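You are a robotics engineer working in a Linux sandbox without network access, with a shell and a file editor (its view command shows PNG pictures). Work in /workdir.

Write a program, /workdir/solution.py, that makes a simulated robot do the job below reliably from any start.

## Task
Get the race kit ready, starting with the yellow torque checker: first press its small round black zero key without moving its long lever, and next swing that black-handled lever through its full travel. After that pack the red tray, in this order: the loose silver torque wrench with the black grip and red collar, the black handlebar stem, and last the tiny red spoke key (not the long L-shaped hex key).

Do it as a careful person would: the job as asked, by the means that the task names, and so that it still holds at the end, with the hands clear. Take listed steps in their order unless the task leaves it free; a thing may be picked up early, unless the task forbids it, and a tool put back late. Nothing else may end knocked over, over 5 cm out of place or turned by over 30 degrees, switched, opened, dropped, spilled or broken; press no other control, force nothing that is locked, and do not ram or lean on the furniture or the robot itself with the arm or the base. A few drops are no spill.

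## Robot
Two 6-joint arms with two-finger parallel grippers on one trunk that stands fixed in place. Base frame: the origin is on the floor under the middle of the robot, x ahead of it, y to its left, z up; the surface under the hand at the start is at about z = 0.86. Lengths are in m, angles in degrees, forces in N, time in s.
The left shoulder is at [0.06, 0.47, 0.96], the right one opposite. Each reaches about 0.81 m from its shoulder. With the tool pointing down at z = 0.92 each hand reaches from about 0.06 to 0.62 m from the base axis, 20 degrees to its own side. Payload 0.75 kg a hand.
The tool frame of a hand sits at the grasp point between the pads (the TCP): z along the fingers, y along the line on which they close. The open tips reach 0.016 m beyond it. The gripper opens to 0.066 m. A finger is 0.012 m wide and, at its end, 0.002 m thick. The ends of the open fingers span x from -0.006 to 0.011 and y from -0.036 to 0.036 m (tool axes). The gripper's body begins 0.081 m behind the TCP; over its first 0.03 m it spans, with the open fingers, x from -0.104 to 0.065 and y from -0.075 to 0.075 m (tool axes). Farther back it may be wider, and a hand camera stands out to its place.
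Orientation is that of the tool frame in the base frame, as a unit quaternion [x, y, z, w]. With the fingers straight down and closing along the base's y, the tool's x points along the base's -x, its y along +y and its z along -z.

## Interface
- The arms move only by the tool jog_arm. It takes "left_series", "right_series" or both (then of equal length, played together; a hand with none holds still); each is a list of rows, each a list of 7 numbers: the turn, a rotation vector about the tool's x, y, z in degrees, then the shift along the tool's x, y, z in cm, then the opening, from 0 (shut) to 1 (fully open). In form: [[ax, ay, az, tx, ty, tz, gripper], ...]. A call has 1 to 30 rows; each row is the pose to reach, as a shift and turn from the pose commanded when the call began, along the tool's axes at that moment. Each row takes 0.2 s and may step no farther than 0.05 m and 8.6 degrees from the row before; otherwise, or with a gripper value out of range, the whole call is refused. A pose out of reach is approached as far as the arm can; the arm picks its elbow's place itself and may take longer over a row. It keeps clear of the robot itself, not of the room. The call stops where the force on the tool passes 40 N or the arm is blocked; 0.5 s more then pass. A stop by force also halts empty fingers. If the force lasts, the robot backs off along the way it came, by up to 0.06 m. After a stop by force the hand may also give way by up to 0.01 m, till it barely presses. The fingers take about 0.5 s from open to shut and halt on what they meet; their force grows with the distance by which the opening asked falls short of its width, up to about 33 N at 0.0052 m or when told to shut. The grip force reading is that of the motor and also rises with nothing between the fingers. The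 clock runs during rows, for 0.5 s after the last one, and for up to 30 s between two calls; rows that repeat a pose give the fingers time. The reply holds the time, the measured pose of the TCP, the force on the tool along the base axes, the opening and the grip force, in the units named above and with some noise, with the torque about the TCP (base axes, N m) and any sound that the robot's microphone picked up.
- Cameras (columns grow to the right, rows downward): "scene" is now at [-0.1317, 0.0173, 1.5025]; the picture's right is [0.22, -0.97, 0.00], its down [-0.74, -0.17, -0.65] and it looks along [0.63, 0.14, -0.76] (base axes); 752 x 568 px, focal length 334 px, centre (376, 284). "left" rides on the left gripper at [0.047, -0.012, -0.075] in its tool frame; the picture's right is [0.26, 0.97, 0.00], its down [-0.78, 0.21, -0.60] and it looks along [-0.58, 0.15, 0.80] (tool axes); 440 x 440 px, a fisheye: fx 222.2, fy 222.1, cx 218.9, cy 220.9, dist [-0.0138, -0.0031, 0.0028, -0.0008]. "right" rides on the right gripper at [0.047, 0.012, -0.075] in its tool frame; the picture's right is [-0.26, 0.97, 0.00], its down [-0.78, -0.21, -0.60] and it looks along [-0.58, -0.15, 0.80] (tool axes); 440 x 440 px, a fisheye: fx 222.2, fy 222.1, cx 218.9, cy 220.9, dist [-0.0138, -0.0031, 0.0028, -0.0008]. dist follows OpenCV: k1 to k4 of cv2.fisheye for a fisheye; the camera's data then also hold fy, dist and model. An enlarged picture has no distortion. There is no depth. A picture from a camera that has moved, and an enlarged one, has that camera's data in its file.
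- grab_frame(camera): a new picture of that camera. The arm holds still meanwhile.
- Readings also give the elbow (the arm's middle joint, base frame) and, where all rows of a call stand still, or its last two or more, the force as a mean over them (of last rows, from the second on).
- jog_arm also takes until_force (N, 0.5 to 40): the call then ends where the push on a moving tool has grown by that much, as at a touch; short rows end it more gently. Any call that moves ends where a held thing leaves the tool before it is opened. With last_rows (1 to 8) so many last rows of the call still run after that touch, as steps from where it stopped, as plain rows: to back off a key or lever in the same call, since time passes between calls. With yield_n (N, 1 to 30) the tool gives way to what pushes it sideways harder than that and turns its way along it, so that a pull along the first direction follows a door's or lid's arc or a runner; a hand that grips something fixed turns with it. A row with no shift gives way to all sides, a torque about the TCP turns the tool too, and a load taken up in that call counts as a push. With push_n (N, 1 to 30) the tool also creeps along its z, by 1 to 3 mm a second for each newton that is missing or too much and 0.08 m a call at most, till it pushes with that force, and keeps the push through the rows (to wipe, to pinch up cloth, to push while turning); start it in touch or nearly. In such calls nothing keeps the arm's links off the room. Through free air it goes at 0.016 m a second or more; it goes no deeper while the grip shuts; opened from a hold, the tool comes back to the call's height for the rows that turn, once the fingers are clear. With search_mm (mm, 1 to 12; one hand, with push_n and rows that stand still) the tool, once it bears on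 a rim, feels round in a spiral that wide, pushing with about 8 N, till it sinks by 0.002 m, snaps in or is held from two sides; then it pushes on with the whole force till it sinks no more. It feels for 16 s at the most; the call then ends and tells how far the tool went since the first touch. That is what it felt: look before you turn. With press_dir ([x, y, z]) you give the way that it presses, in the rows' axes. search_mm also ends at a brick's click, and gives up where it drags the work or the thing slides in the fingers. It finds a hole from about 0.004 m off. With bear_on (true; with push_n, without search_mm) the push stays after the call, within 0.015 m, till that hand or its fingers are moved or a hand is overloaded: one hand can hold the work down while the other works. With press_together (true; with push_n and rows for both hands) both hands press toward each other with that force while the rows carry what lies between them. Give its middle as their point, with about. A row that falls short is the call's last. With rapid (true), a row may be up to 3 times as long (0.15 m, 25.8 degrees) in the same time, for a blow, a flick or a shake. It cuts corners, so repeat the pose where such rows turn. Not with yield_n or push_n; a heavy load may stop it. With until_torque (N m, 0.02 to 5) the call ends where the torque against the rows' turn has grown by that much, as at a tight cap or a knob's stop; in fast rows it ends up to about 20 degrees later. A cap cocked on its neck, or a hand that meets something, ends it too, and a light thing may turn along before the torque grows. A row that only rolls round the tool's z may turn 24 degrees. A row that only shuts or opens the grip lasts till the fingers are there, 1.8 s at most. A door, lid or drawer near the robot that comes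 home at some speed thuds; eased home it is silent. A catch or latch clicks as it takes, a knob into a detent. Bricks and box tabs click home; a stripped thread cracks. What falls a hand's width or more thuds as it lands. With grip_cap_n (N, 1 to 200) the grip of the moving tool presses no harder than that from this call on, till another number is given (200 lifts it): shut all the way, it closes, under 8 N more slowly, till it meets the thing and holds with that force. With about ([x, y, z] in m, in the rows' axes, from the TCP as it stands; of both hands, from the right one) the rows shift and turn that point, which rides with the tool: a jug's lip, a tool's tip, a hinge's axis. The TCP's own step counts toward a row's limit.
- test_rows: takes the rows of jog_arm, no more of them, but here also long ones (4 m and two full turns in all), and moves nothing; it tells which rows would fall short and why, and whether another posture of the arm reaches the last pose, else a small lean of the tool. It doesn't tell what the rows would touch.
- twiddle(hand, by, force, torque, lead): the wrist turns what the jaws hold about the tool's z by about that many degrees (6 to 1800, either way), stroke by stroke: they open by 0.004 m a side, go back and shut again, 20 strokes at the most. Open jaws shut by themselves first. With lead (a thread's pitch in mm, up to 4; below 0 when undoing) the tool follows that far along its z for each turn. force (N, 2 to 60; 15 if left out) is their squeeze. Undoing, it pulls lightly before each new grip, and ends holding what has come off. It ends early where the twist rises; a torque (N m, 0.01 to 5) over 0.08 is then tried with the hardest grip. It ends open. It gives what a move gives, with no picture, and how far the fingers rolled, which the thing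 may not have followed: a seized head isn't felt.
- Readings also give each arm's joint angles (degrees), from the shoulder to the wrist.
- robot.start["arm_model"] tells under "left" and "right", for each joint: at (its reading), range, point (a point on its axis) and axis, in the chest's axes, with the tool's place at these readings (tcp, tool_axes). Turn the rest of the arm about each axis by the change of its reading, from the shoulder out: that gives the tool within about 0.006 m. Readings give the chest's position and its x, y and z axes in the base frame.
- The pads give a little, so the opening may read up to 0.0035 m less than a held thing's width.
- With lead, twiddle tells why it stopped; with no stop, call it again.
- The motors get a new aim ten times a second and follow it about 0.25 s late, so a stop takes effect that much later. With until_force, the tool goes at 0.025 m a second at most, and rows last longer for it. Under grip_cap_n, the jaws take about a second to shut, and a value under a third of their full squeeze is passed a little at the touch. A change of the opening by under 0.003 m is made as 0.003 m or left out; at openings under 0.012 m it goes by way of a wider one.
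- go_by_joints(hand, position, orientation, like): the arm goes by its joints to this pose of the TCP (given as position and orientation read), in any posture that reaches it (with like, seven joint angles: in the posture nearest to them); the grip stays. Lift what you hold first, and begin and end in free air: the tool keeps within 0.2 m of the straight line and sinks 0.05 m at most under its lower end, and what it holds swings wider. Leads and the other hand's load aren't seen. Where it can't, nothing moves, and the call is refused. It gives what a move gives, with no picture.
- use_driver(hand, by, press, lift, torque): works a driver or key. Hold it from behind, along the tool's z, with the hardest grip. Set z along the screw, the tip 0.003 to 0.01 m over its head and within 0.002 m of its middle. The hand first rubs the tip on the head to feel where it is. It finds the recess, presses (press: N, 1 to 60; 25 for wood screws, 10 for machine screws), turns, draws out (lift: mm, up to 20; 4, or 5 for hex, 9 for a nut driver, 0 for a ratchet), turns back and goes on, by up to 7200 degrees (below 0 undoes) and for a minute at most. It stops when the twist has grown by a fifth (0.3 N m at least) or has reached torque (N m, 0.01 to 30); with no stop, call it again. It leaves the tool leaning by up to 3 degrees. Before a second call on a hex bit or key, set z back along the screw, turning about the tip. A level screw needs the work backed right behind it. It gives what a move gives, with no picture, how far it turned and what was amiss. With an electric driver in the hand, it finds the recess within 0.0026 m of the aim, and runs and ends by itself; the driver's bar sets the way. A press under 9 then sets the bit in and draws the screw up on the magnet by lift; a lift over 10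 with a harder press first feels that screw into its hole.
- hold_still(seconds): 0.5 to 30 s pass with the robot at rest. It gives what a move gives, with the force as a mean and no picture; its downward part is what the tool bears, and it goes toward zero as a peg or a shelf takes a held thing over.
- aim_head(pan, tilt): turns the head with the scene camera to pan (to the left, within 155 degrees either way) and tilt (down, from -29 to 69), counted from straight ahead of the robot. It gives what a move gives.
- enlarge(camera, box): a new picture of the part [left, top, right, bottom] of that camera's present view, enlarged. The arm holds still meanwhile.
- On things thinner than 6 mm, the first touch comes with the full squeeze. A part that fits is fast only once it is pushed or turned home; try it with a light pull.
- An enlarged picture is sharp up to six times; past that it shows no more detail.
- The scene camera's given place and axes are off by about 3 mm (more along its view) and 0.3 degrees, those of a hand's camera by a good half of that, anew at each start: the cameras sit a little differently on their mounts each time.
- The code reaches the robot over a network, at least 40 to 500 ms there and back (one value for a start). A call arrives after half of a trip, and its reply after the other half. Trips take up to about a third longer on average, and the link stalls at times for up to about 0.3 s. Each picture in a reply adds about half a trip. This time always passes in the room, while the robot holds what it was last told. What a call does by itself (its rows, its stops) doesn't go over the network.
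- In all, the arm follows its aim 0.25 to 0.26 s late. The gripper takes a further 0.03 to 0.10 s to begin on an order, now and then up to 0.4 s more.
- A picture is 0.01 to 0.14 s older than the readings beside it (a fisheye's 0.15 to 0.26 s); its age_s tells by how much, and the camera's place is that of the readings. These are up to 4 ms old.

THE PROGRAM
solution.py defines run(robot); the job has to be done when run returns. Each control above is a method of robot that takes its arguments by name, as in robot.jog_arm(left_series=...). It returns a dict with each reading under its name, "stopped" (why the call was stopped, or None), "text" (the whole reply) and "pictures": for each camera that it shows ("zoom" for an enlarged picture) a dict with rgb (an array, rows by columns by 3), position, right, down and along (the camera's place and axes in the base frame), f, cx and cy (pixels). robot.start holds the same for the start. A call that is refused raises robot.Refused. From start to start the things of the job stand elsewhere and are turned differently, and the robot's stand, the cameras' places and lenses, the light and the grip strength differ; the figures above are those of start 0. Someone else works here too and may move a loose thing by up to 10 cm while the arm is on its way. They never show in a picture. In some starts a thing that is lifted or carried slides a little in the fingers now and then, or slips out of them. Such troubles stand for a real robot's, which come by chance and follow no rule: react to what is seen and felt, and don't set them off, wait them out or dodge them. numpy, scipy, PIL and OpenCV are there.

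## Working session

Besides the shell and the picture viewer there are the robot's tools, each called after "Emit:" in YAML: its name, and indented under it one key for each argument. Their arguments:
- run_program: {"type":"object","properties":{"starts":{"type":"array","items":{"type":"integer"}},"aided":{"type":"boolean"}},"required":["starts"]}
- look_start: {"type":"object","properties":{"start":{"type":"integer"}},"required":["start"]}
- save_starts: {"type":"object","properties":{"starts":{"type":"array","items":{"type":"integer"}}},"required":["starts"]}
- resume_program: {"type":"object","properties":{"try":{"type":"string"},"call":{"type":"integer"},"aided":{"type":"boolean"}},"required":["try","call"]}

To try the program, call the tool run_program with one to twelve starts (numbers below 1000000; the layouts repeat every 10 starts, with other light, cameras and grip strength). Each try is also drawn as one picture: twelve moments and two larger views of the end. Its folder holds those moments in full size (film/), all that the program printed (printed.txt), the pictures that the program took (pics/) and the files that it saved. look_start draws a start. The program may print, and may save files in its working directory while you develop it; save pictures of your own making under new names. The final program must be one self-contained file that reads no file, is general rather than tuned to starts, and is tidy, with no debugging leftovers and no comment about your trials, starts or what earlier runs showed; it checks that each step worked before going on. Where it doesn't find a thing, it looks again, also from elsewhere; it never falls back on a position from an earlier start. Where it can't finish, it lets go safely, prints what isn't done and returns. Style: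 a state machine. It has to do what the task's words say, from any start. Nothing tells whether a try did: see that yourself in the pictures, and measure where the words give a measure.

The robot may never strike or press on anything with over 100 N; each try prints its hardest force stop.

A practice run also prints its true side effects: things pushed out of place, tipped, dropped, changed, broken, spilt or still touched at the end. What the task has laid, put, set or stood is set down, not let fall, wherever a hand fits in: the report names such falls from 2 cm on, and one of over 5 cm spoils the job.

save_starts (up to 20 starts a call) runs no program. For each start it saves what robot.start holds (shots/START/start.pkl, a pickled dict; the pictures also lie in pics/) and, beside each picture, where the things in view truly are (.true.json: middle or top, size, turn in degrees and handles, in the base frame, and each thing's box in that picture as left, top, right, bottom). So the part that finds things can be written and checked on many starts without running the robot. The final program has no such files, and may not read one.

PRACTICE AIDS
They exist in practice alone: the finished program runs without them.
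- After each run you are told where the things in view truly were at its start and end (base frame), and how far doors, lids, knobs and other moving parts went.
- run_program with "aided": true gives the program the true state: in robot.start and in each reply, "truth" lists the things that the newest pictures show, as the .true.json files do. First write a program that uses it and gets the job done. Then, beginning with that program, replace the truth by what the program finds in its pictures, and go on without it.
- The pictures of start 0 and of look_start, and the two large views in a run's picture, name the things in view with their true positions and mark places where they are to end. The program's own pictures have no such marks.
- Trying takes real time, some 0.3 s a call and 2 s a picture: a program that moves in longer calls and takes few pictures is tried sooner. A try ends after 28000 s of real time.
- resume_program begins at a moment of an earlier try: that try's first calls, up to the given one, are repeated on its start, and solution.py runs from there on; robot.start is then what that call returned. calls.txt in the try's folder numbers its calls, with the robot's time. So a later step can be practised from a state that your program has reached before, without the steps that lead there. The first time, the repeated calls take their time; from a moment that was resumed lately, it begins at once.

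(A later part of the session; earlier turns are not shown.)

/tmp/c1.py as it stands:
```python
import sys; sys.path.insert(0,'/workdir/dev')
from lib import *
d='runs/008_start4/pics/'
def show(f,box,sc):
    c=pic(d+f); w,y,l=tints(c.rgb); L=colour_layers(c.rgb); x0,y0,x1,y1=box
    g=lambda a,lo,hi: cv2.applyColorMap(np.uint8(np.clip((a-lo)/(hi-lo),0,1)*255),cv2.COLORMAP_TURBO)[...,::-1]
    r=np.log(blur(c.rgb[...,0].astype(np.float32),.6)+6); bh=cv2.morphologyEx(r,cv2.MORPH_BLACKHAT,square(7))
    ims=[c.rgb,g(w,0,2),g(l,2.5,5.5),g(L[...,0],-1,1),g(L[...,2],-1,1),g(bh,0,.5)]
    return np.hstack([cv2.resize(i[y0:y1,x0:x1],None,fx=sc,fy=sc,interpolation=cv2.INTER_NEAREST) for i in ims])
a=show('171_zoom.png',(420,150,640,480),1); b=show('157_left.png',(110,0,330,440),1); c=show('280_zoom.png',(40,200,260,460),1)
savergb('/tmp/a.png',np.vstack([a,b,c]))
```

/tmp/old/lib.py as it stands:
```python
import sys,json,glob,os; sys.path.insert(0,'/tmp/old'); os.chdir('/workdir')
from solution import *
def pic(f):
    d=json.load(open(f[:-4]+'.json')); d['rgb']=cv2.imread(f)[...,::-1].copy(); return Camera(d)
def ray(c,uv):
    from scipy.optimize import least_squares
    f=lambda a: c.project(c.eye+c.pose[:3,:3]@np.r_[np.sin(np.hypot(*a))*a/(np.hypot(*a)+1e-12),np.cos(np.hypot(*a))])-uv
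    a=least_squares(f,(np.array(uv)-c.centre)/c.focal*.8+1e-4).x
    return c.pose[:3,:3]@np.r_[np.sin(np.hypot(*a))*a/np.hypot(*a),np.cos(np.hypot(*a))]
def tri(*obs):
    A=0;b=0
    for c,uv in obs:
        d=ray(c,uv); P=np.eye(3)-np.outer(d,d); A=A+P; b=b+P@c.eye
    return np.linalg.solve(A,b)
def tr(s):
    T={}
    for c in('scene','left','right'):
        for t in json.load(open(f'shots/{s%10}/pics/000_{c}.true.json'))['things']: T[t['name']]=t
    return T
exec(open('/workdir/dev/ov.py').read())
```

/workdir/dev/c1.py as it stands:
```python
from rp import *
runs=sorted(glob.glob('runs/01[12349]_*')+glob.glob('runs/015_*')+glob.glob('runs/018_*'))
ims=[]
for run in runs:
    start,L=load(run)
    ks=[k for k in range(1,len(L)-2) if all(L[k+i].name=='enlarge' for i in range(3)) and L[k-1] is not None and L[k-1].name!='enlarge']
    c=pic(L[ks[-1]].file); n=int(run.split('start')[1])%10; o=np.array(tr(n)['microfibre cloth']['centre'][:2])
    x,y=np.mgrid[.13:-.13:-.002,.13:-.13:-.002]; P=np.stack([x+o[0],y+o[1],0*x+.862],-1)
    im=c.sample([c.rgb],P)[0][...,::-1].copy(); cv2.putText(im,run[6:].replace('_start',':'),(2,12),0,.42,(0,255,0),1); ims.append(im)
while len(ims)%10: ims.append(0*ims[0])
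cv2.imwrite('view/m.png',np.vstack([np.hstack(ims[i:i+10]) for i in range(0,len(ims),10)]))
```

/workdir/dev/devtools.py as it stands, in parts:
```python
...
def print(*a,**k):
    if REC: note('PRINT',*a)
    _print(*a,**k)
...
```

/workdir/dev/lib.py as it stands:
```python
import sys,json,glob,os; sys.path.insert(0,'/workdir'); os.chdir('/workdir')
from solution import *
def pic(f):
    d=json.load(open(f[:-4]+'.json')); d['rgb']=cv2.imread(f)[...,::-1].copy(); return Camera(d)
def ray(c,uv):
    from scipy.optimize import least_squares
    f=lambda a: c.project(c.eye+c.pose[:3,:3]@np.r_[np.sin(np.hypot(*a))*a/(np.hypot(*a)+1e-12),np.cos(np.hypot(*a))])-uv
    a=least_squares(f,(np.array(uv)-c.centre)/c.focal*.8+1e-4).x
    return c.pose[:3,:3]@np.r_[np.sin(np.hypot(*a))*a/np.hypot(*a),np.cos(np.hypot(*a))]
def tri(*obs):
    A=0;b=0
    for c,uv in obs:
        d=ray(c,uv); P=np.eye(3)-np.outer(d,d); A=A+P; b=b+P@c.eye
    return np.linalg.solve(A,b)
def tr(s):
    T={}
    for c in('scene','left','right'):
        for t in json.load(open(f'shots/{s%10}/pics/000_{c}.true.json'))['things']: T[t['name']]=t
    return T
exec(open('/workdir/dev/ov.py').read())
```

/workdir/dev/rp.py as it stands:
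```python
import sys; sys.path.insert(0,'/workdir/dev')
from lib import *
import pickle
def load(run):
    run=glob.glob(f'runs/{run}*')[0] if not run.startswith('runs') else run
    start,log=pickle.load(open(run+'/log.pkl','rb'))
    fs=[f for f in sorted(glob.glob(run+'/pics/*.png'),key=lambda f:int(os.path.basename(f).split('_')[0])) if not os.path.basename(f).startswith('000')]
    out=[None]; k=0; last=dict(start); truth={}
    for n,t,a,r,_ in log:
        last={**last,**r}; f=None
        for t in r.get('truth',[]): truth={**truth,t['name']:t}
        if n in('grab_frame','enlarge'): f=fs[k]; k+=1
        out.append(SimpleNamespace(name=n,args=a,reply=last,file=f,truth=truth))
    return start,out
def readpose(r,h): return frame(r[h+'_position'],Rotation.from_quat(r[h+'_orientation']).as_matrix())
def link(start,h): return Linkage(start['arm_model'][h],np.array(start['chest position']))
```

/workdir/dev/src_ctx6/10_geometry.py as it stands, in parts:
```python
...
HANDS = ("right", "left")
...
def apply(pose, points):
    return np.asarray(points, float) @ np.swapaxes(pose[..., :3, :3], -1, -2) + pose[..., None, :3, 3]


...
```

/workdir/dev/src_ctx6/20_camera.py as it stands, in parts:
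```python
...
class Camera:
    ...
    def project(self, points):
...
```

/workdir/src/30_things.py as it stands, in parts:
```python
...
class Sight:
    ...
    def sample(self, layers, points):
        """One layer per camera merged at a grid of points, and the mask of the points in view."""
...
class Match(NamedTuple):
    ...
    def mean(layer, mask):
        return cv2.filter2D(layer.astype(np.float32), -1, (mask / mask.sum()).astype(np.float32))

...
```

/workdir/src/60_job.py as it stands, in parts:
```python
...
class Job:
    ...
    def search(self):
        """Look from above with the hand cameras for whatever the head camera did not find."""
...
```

View /workdir/view/m.png

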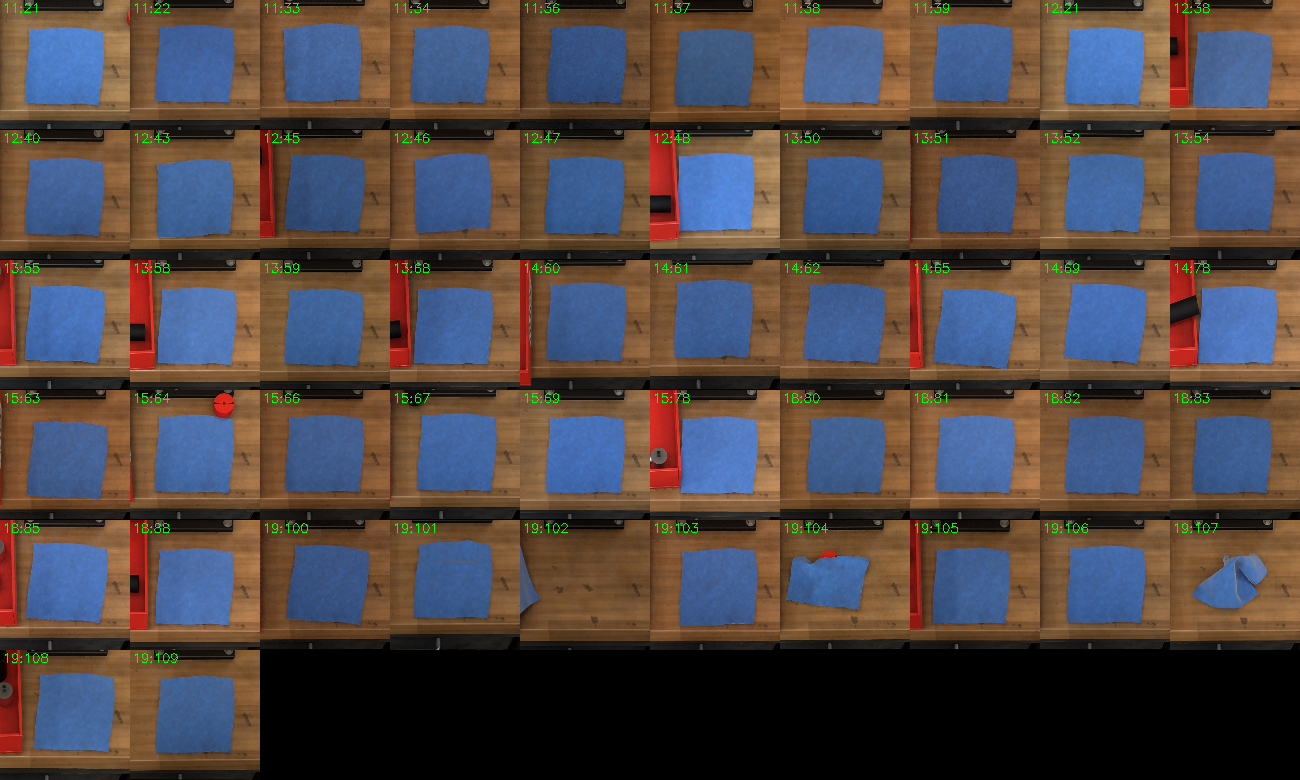

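```bash
cd /workdir/dev; cat > c2.py <<'E'
from rp import *
rows=[]
for run in sys.argv[1:]:
    run=glob.glob('runs/'+run)[0]; start,L=load(run); ims=[]
    ks=[k for k in range(1,len(L)-2) if all(L[k+i].name=='enlarge' for i in range(3)) and L[k-1] is not None and L[k-1].name!='enlarge']
    for k in ks[:8]:
        c=pic(L[k].file); n=int(run.split('start')[1])%10; o=np.array(tr(n)['microfibre cloth']['centre'][:2])
        x,y=np.mgrid[.15:-.13:-.0017,.14:-.14:-.0017]; P=np.stack([x+o[0],y+o[1],0*x+.862],-1)
        im=c.sample([c.rgb],P)[0][...,::-1].copy(); cv2.putText(im,run[-3:]+'#%d'%k,(2,12),0,.42,(0,255,0),1); ims.append(im)
    while len(ims)<8: ims.append(0*ims[0])
    rows.append(np.hstack(ims))
cv2.imwrite('view/m.png',np.vstack(rows))
E
python3 c2.py 019_start102 019_start104 019_start107 019_start101 019_start108 013_start54 013_start52; cd ..; for r in 019_start104 019_start107 013_start54 012_start47 013_start52; do echo == $r; grep -E "PLAN| grasp/(ease|grip)|let_go/grip" runs/$r/log.txt | sed 's/ lag .*gap/ gap/;s/spare.*room/room/;s/{.*//' | cut -c1-130 | grep -v "grasp/ease" | tail -n +1 | head -18; done
```

```text
== 019_start104
#88 PLAN wrench right relay cost 6.8 tilt0 roll0 open 46 room 45 goal [340. -60.] 105 tcp [-4. 0. 20.]
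#106 t163 grasp/grip r n4 pos [300.1 -245.6 879.2] gap 15.5 spare 258 
#128 t186 set_down/let_go/grip r n4 pos [341.8 -64.1 879.5] gap 34.3 spare 99 
#133 PLAN wrench left tray cost 3.8 tilt28 roll0 open 46 room 29 goal [356. 240.] 178 tcp [1. -0. 23.]
#153 t224 grasp/grip l n4 pos [340.1 -58.2 882.8] gap 15.2 spare 88 
#175 t249 set_down/let_go/grip l n4 pos [360.7 237.6 886.5] gap 34.3 spare 293 
#180 PLAN stem left tray cost 11.6 tilt25 roll-16 open 57 room 5 goal [407. 168.] 1 tcp [18. 0. 30.]
#199 t290 grasp/grip l n4 pos [560.6 62.9 889.7] gap 32.0 spare 38 
#220 t312 set_down/let_go/grip l n4 pos [429.2 167.9 891.2] gap 47.5 spare 161 
#225 PLAN spoke key right relay cost 4.1 tilt12 roll0 open 62 room 12 goal [355. 0.] 30 tcp [-1. 0. 21.]
#242 t347 grasp/grip r n4 pos [401.6 -98.2 882.1] gap 27.0 spare 114 
#264 t371 set_down/let_go/grip r n4 pos [359. -0.9 882.4] gap 52.0 spare 73 
#270 PLAN spoke key left tray cost 1.0 tilt8 roll0 open 62 room 27 goal [278. 182.] 61 tcp [0. 0. 24.]
#288 t412 grasp/grip l n4 pos [360. -3.5 886.2] gap 39.0 spare 63 
#291 t416 recover/let_go/grip l n4 pos [360.8 -1.9 955.6] gap 10.0 spare 42 
== 019_start107
#83 PLAN wrench right relay cost 6.6 tilt0 roll0 open 46 room 16 goal [325. -45.] 120 tcp [-4. -0. 20.]
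#101 t175 grasp/grip r n4 pos [394.8 -257.3 878.4] gap 13.3 spare 190 
#122 t203 set_down/let_go/grip r n4 pos [329.3 -46.4 879.9] gap 34.2 spare 94 
#127 PLAN wrench left tray cost 3.1 tilt24 roll0 open 46 room 45 goal [358. 252.] 177 tcp [1. -0. 23.]
#145 t242 grasp/grip l n4 pos [326.4 -41.1 882.9] gap 16.0 spare 102 
#168 t271 set_down/let_go/grip l n4 pos [358.4 250.7 888.5] gap 34.3 spare 332 
#173 PLAN stem left tray cost 9.9 tilt25 roll-16 open 57 room 7 goal [407. 188.] 0 tcp [18. 0. 30.]
#191 t315 grasp/grip l n4 pos [560.8 67.7 892.4] gap 32.2 spare 38 
#214 t343 set_down/let_go/grip l n4 pos [426.9 187.6 895.3] gap 48.4 spare 167 
#219 PLAN spoke key right relay cost 3.5 tilt16 roll0 open 62 room 45 goal [355. 30.] 60 tcp [-1. 0. 21.]
#237 t382 grasp/grip r n4 pos [409.5 -192. 880.2] gap 26.9 spare 195 
#258 t409 set_down/let_go/grip r n4 pos [355.8 28.8 880.5] gap 51.8 spare 70 
#263 PLAN spoke key left tray cost 0.1 tilt4 roll0 open 62 room 12 goal [279. 156.] 60 tcp [-1. 0. 20.]
#281 t448 grasp/grip l n4 pos [356.5 28.9 879.7] gap 26.7 spare 69 
#303 t475 set_down/let_go/grip l n4 pos [279.8 154.6 885.3] gap 51.7 spare 212 
== 013_start54
#85 PLAN wrench right relay cost 6.1 tilt0 roll0 open 46 room 45 goal [280. -60.] 90 tcp [-0. 0. 20.]
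#102 t147 grasp/grip r n4 pos [305.8 -241.4 879.3] gap 15.2 spare 252 
#109 t156 recover/let_go/grip r n4 pos [276.8 -101.5 958.8] gap 10.1 spare 136 
#114 PLAN wrench right relay cost 5.7 tilt0 roll0 open 46 room 45 goal [295. -60.] 90 tcp [-0. 0. 20.]
#131 t187 grasp/grip r n4 pos [292.8 -155.3 878.8] gap 15.2 spare 199 
#152 t208 set_down/let_go/grip r n4 pos [296.8 -57. 879.3] gap 34.3 spare 118 
#158 PLAN wrench left tray cost 3.7 tilt24 roll0 open 46 room 45 goal [367. 250.] 180 tcp [1. -0. 23.]
#175 t240 grasp/grip l n4 pos [297.7 -62.5 884.8] gap 15.2 spare 88 
#195 t262 set_down/let_go/grip l n4 pos [382.6 251. 891.2] gap 34.3 spare 274 
#200 PLAN stem left tray cost 11.2 tilt22 roll16 open 57 room 6 goal [418. 187.] -1 tcp [8. 0. 28.]
#220 t299 grasp/grip l n4 pos [556.7 63.8 889.6] gap 32.0 spare 38 
#242 t321 set_down/let_go/grip l n4 pos [428.8 185.5 889.5] gap 47.6 spare 186 
#248 PLAN spoke key right relay cost 3.9 tilt12 roll0 open 62 room 14 goal [355. 0.] 30 tcp [-1. 0. 21.]
#265 t357 grasp/grip r n4 pos [408.4 -100.1 880.6] gap 26.9 spare 117 
#287 t378 set_down/let_go/grip r n4 pos [357.7 3.7 883.6] gap 51.9 spare 72 
#293 PLAN spoke key left tray cost 0.9 tilt8 roll0 open 62 room 35 goal [290. 188.] 59 tcp [0. 0. 24.]
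#310 t411 grasp/grip l n4 pos [359. -0.7 885.2] gap 37.4 spare 70 
#330 t432 set_down/let_go/grip l n4 pos [295.8 184.7 888.9] gap 52.3 spare 248 
== 012_start47
#86 PLAN wrench right relay cost 5.9 tilt0 roll0 open 46 room 17 goal [265. -60.] 90 tcp [2. 0. 20.]
#105 t161 grasp/grip r n4 pos [387. -256.2 878.7] gap 15.3 spare 193 
#127 t190 set_down/let_go/grip r n4 pos [266.6 -55.6 878.3] gap 34.2 spare 132 
#133 PLAN wrench left tray cost 2.8 tilt20 roll0 open 46 room 45 goal [362. 250.] -3 tcp [2. -0. 23.]
#151 t223 grasp/grip l n4 pos [266.2 -58.7 885.2] gap 15.3 spare 95 
#172 t246 set_down/let_go/grip l n4 pos [362.9 253.1 892.2] gap 34.3 spare 153 
#178 PLAN stem left tray cost 11.2 tilt23 roll20 open 57 room 5 goal [410. 188.] -1 tcp [15. 0. 30.]
#197 t285 grasp/grip l n4 pos [555.1 63.2 890.6] gap 31.5 spare 35 
#219 t308 set_down/let_go/grip l n4 pos [425.4 188. 890.2] gap 48.4 spare 174 
#225 PLAN spoke key right relay cost 3.5 tilt16 roll0 open 62 room 45 goal [265. 60.] 90 tcp [-1. 0. 21.]
#244 t345 grasp/grip r n4 pos [411.2 -196.3 879.8] gap 27.0 spare 194 
#265 t368 set_down/let_go/grip r n4 pos [265.9 59.8 880.9] gap 51.9 spare 79 
#270 PLAN spoke key left tray cost 0.0 tilt4 roll0 open 62 room 13 goal [282. 189.] -1 tcp [1. 0. 20.]
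#288 t402 grasp/grip l n4 pos [265.4 65.8 879.6] gap 26.9 spare 130 
#308 t425 set_down/let_go/grip l n4 pos [286.2 187.7 887.2] gap 51.9 spare 238 
== 013_start52
#86 PLAN wrench right relay cost 6.3 tilt0 roll0 open 46 room 45 goal [325. -60.] -90 tcp [-4. 0. 20.]
#103 t150 grasp/grip r n4 pos [333. -175.1 879.6] gap 13.6 spare 189 
#125 t171 set_down/let_go/grip r n4 pos [327.1 -51.6 880.6] gap 34.0 spare 101 
#130 PLAN wrench left tray cost 4.3 tilt24 roll0 open 46 room 45 goal [417. 251.] 0 tcp [-12. -0. 24.]
#148 t204 grasp/grip l n4 pos [327.2 -46.8 882.7] gap 15.4 spare 86 
#170 t228 set_down/let_go/grip l n4 pos [407.7 250.5 887.7] gap 34.4 spare 257 
#175 PLAN stem left tray cost 30.2 tilt31 roll24 open 50 room 5 goal [467. 187.] -0 tcp [13. 0. 31.]
#197 t266 grasp/grip l n4 pos [606.3 65. 890.9] gap 32.0 spare 21 
#220 t289 set_down/let_go/grip l n4 pos [478.6 197.7 890.9] gap 47.5 spare 138 
#226 PLAN spoke key right relay cost 4.4 tilt16 roll0 open 62 room 16 goal [400. 0.] 135 tcp [0. 1. 21.]
#243 t323 grasp/grip r n4 pos [520.9 -169.3 882.2] gap 37.6 spare 100 
#264 t345 set_down/let_go/grip r n4 pos [401.5 1.6 885.1] gap 52.4 spare 70 
#270 PLAN spoke key left tray cost 1.4 tilt12 roll0 open 62 room 35 goal [337. 179.] 166 tcp [1. -0. 24.]
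#288 t378 grasp/grip l n4 pos [403. 1.9 887.1] gap 27.1 spare 59 
#309 t399 set_down/let_go/grip l n4 pos [339.5 178.9 889.] gap 52.0 spare 223 
```

View /workdir/view/m.png

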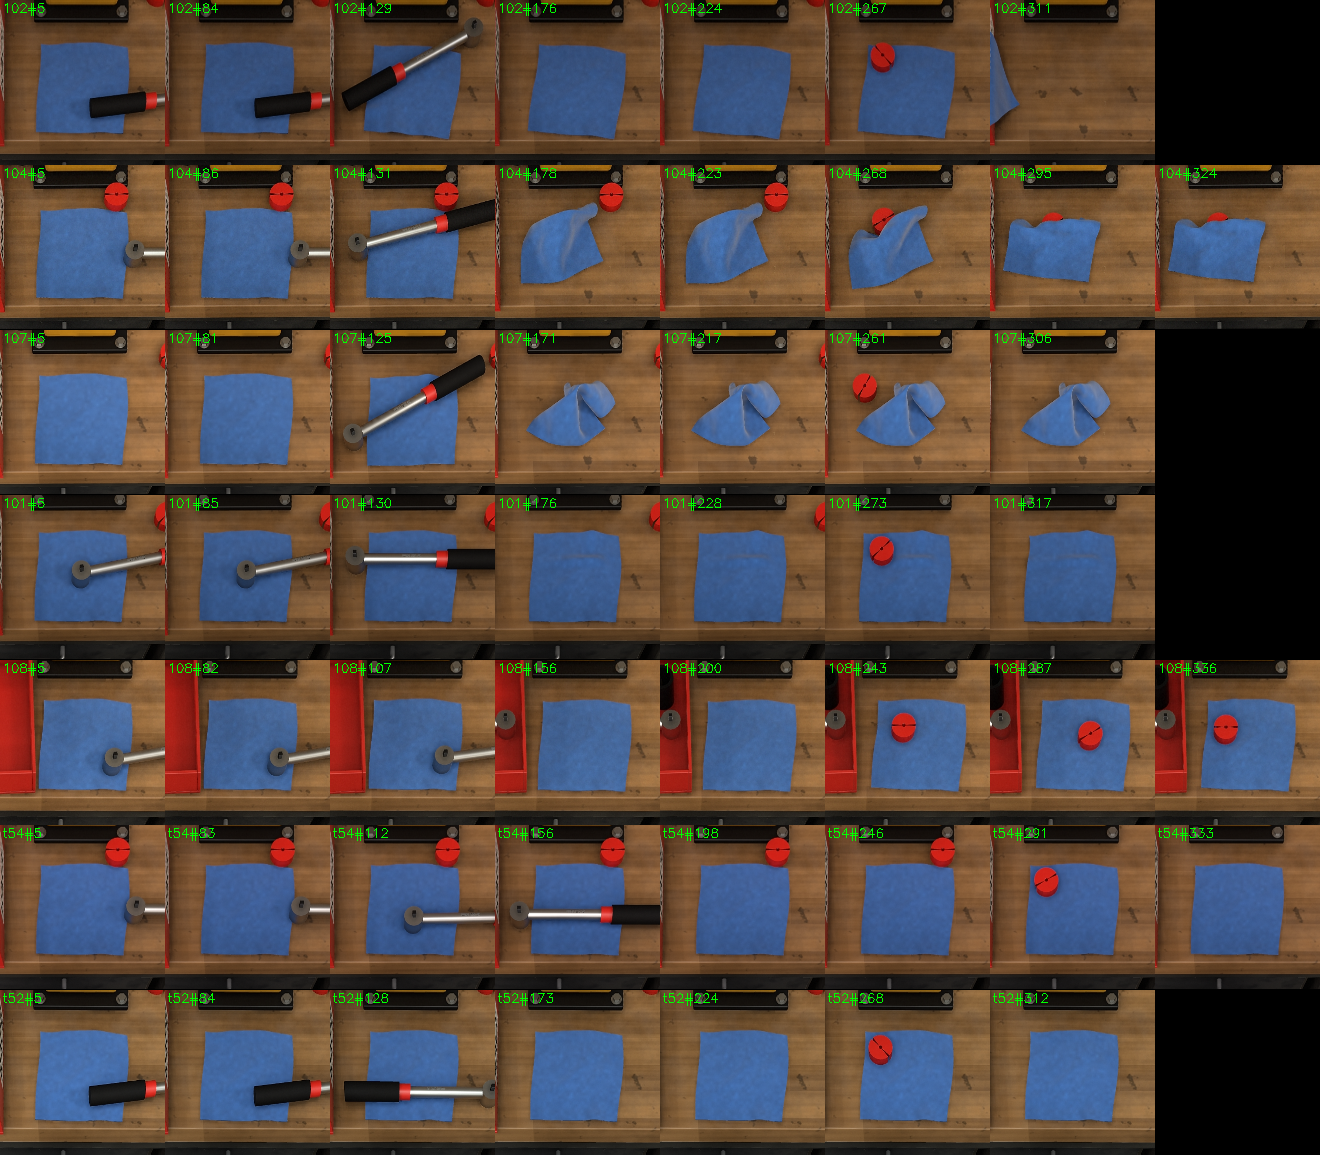

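```bash
cd /workdir/dev; cat > f1.py <<'E'
from rp import *
rows=[]
for run in sys.argv[1:]:
    run=glob.glob('runs/'+run)[0]; start,L=load(run); ims=[]
    for h in HANDS:
        k=[k for k in range(1,len(L)) if L[k].name=='grab_frame' and L[k].args['camera']==h][0]
        c=pic(L[k].file); read=readpose(L[k].reply,h); gap=L[k].reply[h+'_finger_gap']
        for s in(1,-1):
            pts=apply(read,[[x,s*(gap/2+d),.017] for x,d in((-.006,0),(.0105,0),(.0105,.002),(-.006,.002))]); px=c.project(pts); m=px.mean(0).round().astype(int)
            im=cv2.resize(c.rgb[m[1]-20:m[1]+30,m[0]-25:m[0]+25,::-1],None,fx=6,fy=6,interpolation=cv2.INTER_CUBIC)
            im=(255*(im/255.)**.6).astype(np.uint8)
            for p in px: cv2.circle(im,tuple(np.round((p-m+[25.5,20.5])*6-.5).astype(int).tolist()),2,(0,255,0),-1)
            ims.append(im)
    rows.append(np.hstack(ims))
cv2.imwrite('view/m.png',np.vstack(rows))
E
python3 f1.py 019_start102 019_start104 019_start107
```

```text
(no output)
```

View /workdir/view/m.png

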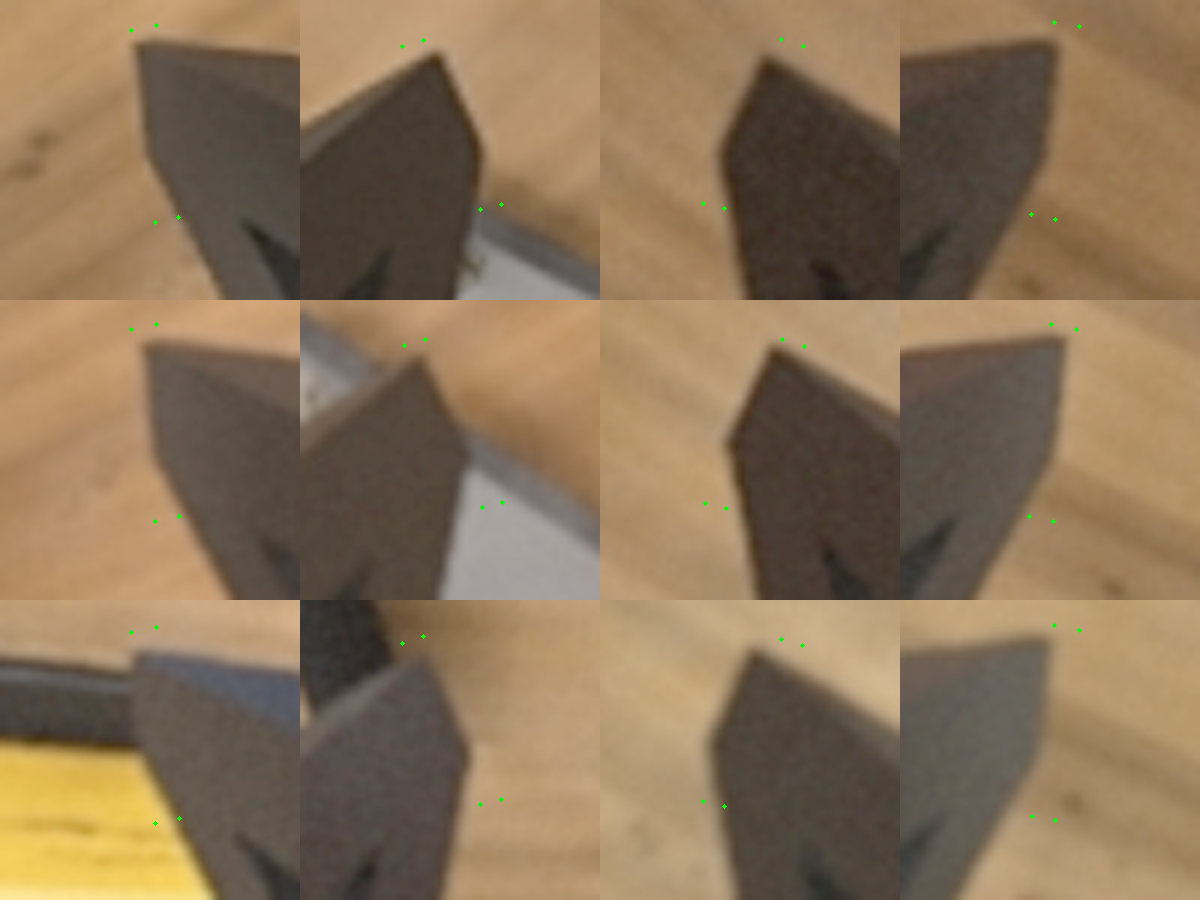

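```bash
cd /workdir/dev; cat > d1.py <<'E'
import glob,re,numpy as np
np.set_printoptions(precision=1,suppress=True,linewidth=200)
R=[];E=[];last=[]
def vec(l,k): return np.array(re.search(k+r' \[([^\]]*)\]',l).group(1).split(),float)
for f in sorted(glob.glob('/workdir/runs/01[23589]*/log.txt')):
    prev=None; item=None
    for l in open(f):
        m=re.search(r'PLAN (\w+)',l)
        if m: item=m.group(1)
        if item=='stem': continue
        if ' grasp/descend/move' in l and ' err ' in l:
            p,e=vec(l,'pos'),vec(l,'err')
            if prev is not None and prev[2]=='d':
                goal=p-e; step=goal-prev[0]; R.append((step[2],np.hypot(*prev[1][:2]),e[2],np.hypot(*e[:2]),float(re.search(r'spare (\d+)',l).group(1))))
            prev=(p,e,'d')
        elif ' grasp/ease' in l and prev: p=vec(l,'pos'); E.append(p-prev[0]); last.append(prev[1][2]); prev=(p,0,'e')
        elif ' grasp/grip' in l and prev: prev=None
        elif 'look' in l or 'PLAN' in l: prev=None
R=np.array(R);E=np.array(E)
for lo,hi in((-11,-7),(-7,-3.5),(-3.5,0)):
  for a,b in((0,.7),(.7,1.4),(1.4,2.2),(2.2,9)):
    m=(R[:,0]>=lo)&(R[:,0]<hi)&(R[:,1]>=a)&(R[:,1]<b)
    if m.sum()>3: print('step',lo,hi,'lat before',a,b,'n',m.sum(),'errz pct',np.percentile(R[m,2],[2,10,50,90,98]),'lat after',np.percentile(R[m,3],[50,90]))
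print('ease dz',np.percentile(E[:,2],[0,2,10,50,90,98,100]),'dxy',np.percentile(np.hypot(E[:,0],E[:,1]),[50,90,98]))
print('last err+ease',np.percentile(np.array(last)+E[:,2],[0,2,10,50,90,98,100]))
E
python3 d1.py
```

```text
step -11 -7 lat before 0 0.7 n 285 errz pct [-1.8 -0.9  0.   1.1  1.9] lat after [0.7 1.5]
step -11 -7 lat before 0.7 1.4 n 309 errz pct [-2.  -0.9  0.1  1.1  2.3] lat after [0.8 1.5]
step -11 -7 lat before 1.4 2.2 n 131 errz pct [-2.5 -1.4  0.1  1.3  1.8] lat after [0.8 1.6]
step -11 -7 lat before 2.2 9 n 16 errz pct [-2.2 -1.1  0.2  0.9  1.9] lat after [1.1 2. ]
step -7 -3.5 lat before 0 0.7 n 27 errz pct [-1.9 -1.1  0.   1.2  2.6] lat after [0.6 1.1]
step -7 -3.5 lat before 0.7 1.4 n 20 errz pct [-2.9 -1.8 -0.1  1.3  2.7] lat after [0.7 1.7]
step -7 -3.5 lat before 1.4 2.2 n 6 errz pct [-0.7 -0.6  0.   1.9  2.9] lat after [0.8 2. ]
step -3.5 0 lat before 0 0.7 n 159 errz pct [-1.9 -1.3 -0.2  1.   2.1] lat after [0.7 1.4]
step -3.5 0 lat before 0.7 1.4 n 187 errz pct [-2.2 -1.3 -0.3  1.2  2.2] lat after [0.8 1.5]
step -3.5 0 lat before 1.4 2.2 n 55 errz pct [-2.9 -1.9  0.   1.4  2.2] lat after [1.  1.8]
step -3.5 0 lat before 2.2 9 n 10 errz pct [-2.5 -2.1  0.2  1.8  3.2] lat after [1.5 2.2]
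ease dz [-4.2 -1.7 -0.9 -0.1  0.4  1.6  3.1] dxy [0.5 1.4 2.1]
last err+ease [-5.2 -3.  -2.  -0.7  0.7  1.6  3.4]
```

```bash
cd /workdir; grep -E "^#1(4[6-9]|5[0-9]|60) " runs/019_start100/log.txt | grep -v "park\|found [cr]\|slit\|spoke\|stem" | cut -c1-175; echo; grep -E "^#(9[7-9]|10[0-9]) " runs/019_start108/log.txt | grep -v "park\|found [cr]\|slit\|spoke\|stem"| cut -c1-175; grep "found wrench" runs/019_start100/log.txt | head -4;  grep "found wrench" runs/019_start108/log.txt | head -3
```

```text
#146 t237 grasp/descend/move l n2 pos [323.2 -39. 901.8] err [-0.5 0. 0.8] lag [-3.5 3. 0.9] F [-6.5 12.1 1.8] gap 46.0 spare 99 
#147 t238 grasp/descend/move l n1 pos [326.4 -41.8 891.6] err [0.7 0.8 -0.2] lag [-2.7 3.7 0.5] F [-9.2 15.1 1.4] gap 46.0 spare 97 
#148 t239 grasp/descend/move l n1 pos [326.2 -44.2 887.9] err [-0.2 -0.4 -0.6] lag [0.4 4.9 -0.2] F [-8.3 16.2 0.9] gap 46.0 spare 96 
#149 t240 grasp/descend/move l n1 pos [327.6 -46.9 887.3] err [0.4 -1.7 2.4] lag [0.8 3.1 2.1] F [-6.5 13.9 1.3] gap 46.0 spare 95 
#150 t241 grasp/descend/move l n1 pos [327.8 -46.1 885.] err [0.5 -0.8 0.3] lag [0.7 -1.7 6.6] F [0. -0.3 2.8] gap 46.0 spare 96 
#151 t242 grasp/ease l n1 pos [327.8 -44.6 884.4] lag [-0.2 2.7 -8.] F [0.6 0.3 -2.9] gap 46.0 spare 95 
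#152 t243 grasp/grip l n4 pos [327.8 -44.7 884.5] lag [-0.2 2.6 -7.9] F [5.9 -10.3 0.2] gap 15.3 spare 95 
#153 t245 grasp/move l n7 pos [327.8 -44.1 937.7] err [0.5 1.1 -22.] lag [-1.2 2.8 -50.9] F [1.5 -4.4 1.2] gap 0.0 spare 82 STOP stopped in row 5 (left hand): the held thing l
#154 t246 recover/let_go/ease l n1 pos [328. -43.7 938.2] lag [-0.1 1.7 -6.8] F [-1.1 4.1 -3.5] gap 0.0 spare 82 
#155 t248 recover/let_go/grip l n4 pos [327.9 -43.9 938.7] lag [-0.1 1.5 -6.3] F [-0.8 2.5 -3.5] gap 10.0 spare 81 
#156 t250 recover/let_go l n7 pos [322.1 -37.8 1024.1] err [-0.6 -2.4 2.6] lag [0.7 -0.5 -15.6] F [-1.4 1.4 -8.] gap 10.0 spare 58 
#160 found wrench [325.4 -40.1 861.5] yaw 120.2 tilt 0.0 q0.80 v1.00 
#160 PLAN wrench left tray cost 5.6 tilt20 roll0 open 46 spare 95/74 -> 269/237 room 37 goal [361. 245.] 180 tcp [9. -0. 23.]

#97 t162 grasp/descend/move r n2 pos [351.6 -275.9 886.5] err [0.3 -0.4 0.7] lag [-0.1 5.1 7.7] F [1.4 -1. 6.9] gap 45.9 spare 282 
#98 t163 grasp/descend/move r n1 pos [350.5 -274. 882.5] err [-0.5 -0.4 -1.] lag [-0.6 4.8 6.7] F [-0.6 -0.8 4.5] gap 45.9 spare 282 
#99 t164 grasp/descend/move r n1 pos [350.2 -270. 880.] err [-0.3 0.3 0.5] lag [-0.8 5.1 7.2] F [0.5 -2.4 4.7] gap 45.9 spare 283 
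#100 t165 grasp/ease r n1 pos [351.3 -270.7 879.6] lag [-4.4 5.9 -0.] F [2.9 -0.4 -3.8] gap 45.9 spare 282 
#101 t167 grasp/grip r n4 pos [351.4 -270.9 879.6] lag [-4.3 5.7 -0.] F [3.1 1.8 -0.2] gap 15.4 spare 282 
#102 t169 grasp/move r n7 pos [353. -271.6 955.2] err [2.7 -2. 1.5] lag [-4. 3.3 -8.6] F [3.8 0.8 1.6] gap 0.0 spare 258 STOP stopped in row 7 (right hand): the held thing lef
#103 t170 recover/let_go/ease r n1 pos [356.2 -278.1 954.] lag [-2.3 0.2 -0.8] F [-9. -0.2 -2.9] gap 0.0 spare 257 
#104 t172 recover/let_go/grip r n4 pos [356.5 -278.5 953.9] lag [-2. -0.2 -0.9] F [-4. -0.1 -1.] gap 10.0 spare 257 
#105 t174 recover/let_go r n8 pos [364.2 -300.5 1029.9] err [5.4 -6.7 -3.7] lag [-0.8 0.8 -10.1] F [1.8 2.4 -7.9] gap 10.0 spare 215 
#109 found wrench [348.8 -255.8 860.] yaw 97.7 tilt 0.0 q0.83 v1.00 
#109 PLAN wrench right tray cost 7.8 tilt40 roll0 open 46 spare 147/130 -> 60/44 room 44 goal [350. 141.] -91 tcp [24. 0. 19.]
#7 found wrench [385.8 -201. 860.] yaw 150.5 tilt 0.0 q0.75 v1.00 
#88 found wrench [385.8 -201.4 860.] yaw 150.7 tilt 0.0 q0.75 v1.00 
#133 found wrench [327.4 -43.8 861.5] yaw 120.0 tilt 0.0 q0.81 v1.00 
#160 found wrench [325.4 -40.1 861.5] yaw 120.2 tilt 0.0 q0.80 v1.00 
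#7 found wrench [349.1 -255.4 860.] yaw 99.8 tilt 0.0 q0.83 v1.00 
#84 found wrench [349.1 -254.9 860.] yaw 99.8 tilt 0.0 q0.83 v1.00 
#109 found wrench [348.8 -255.8 860.] yaw 97.7 tilt 0.0 q0.83 v1.00 
```

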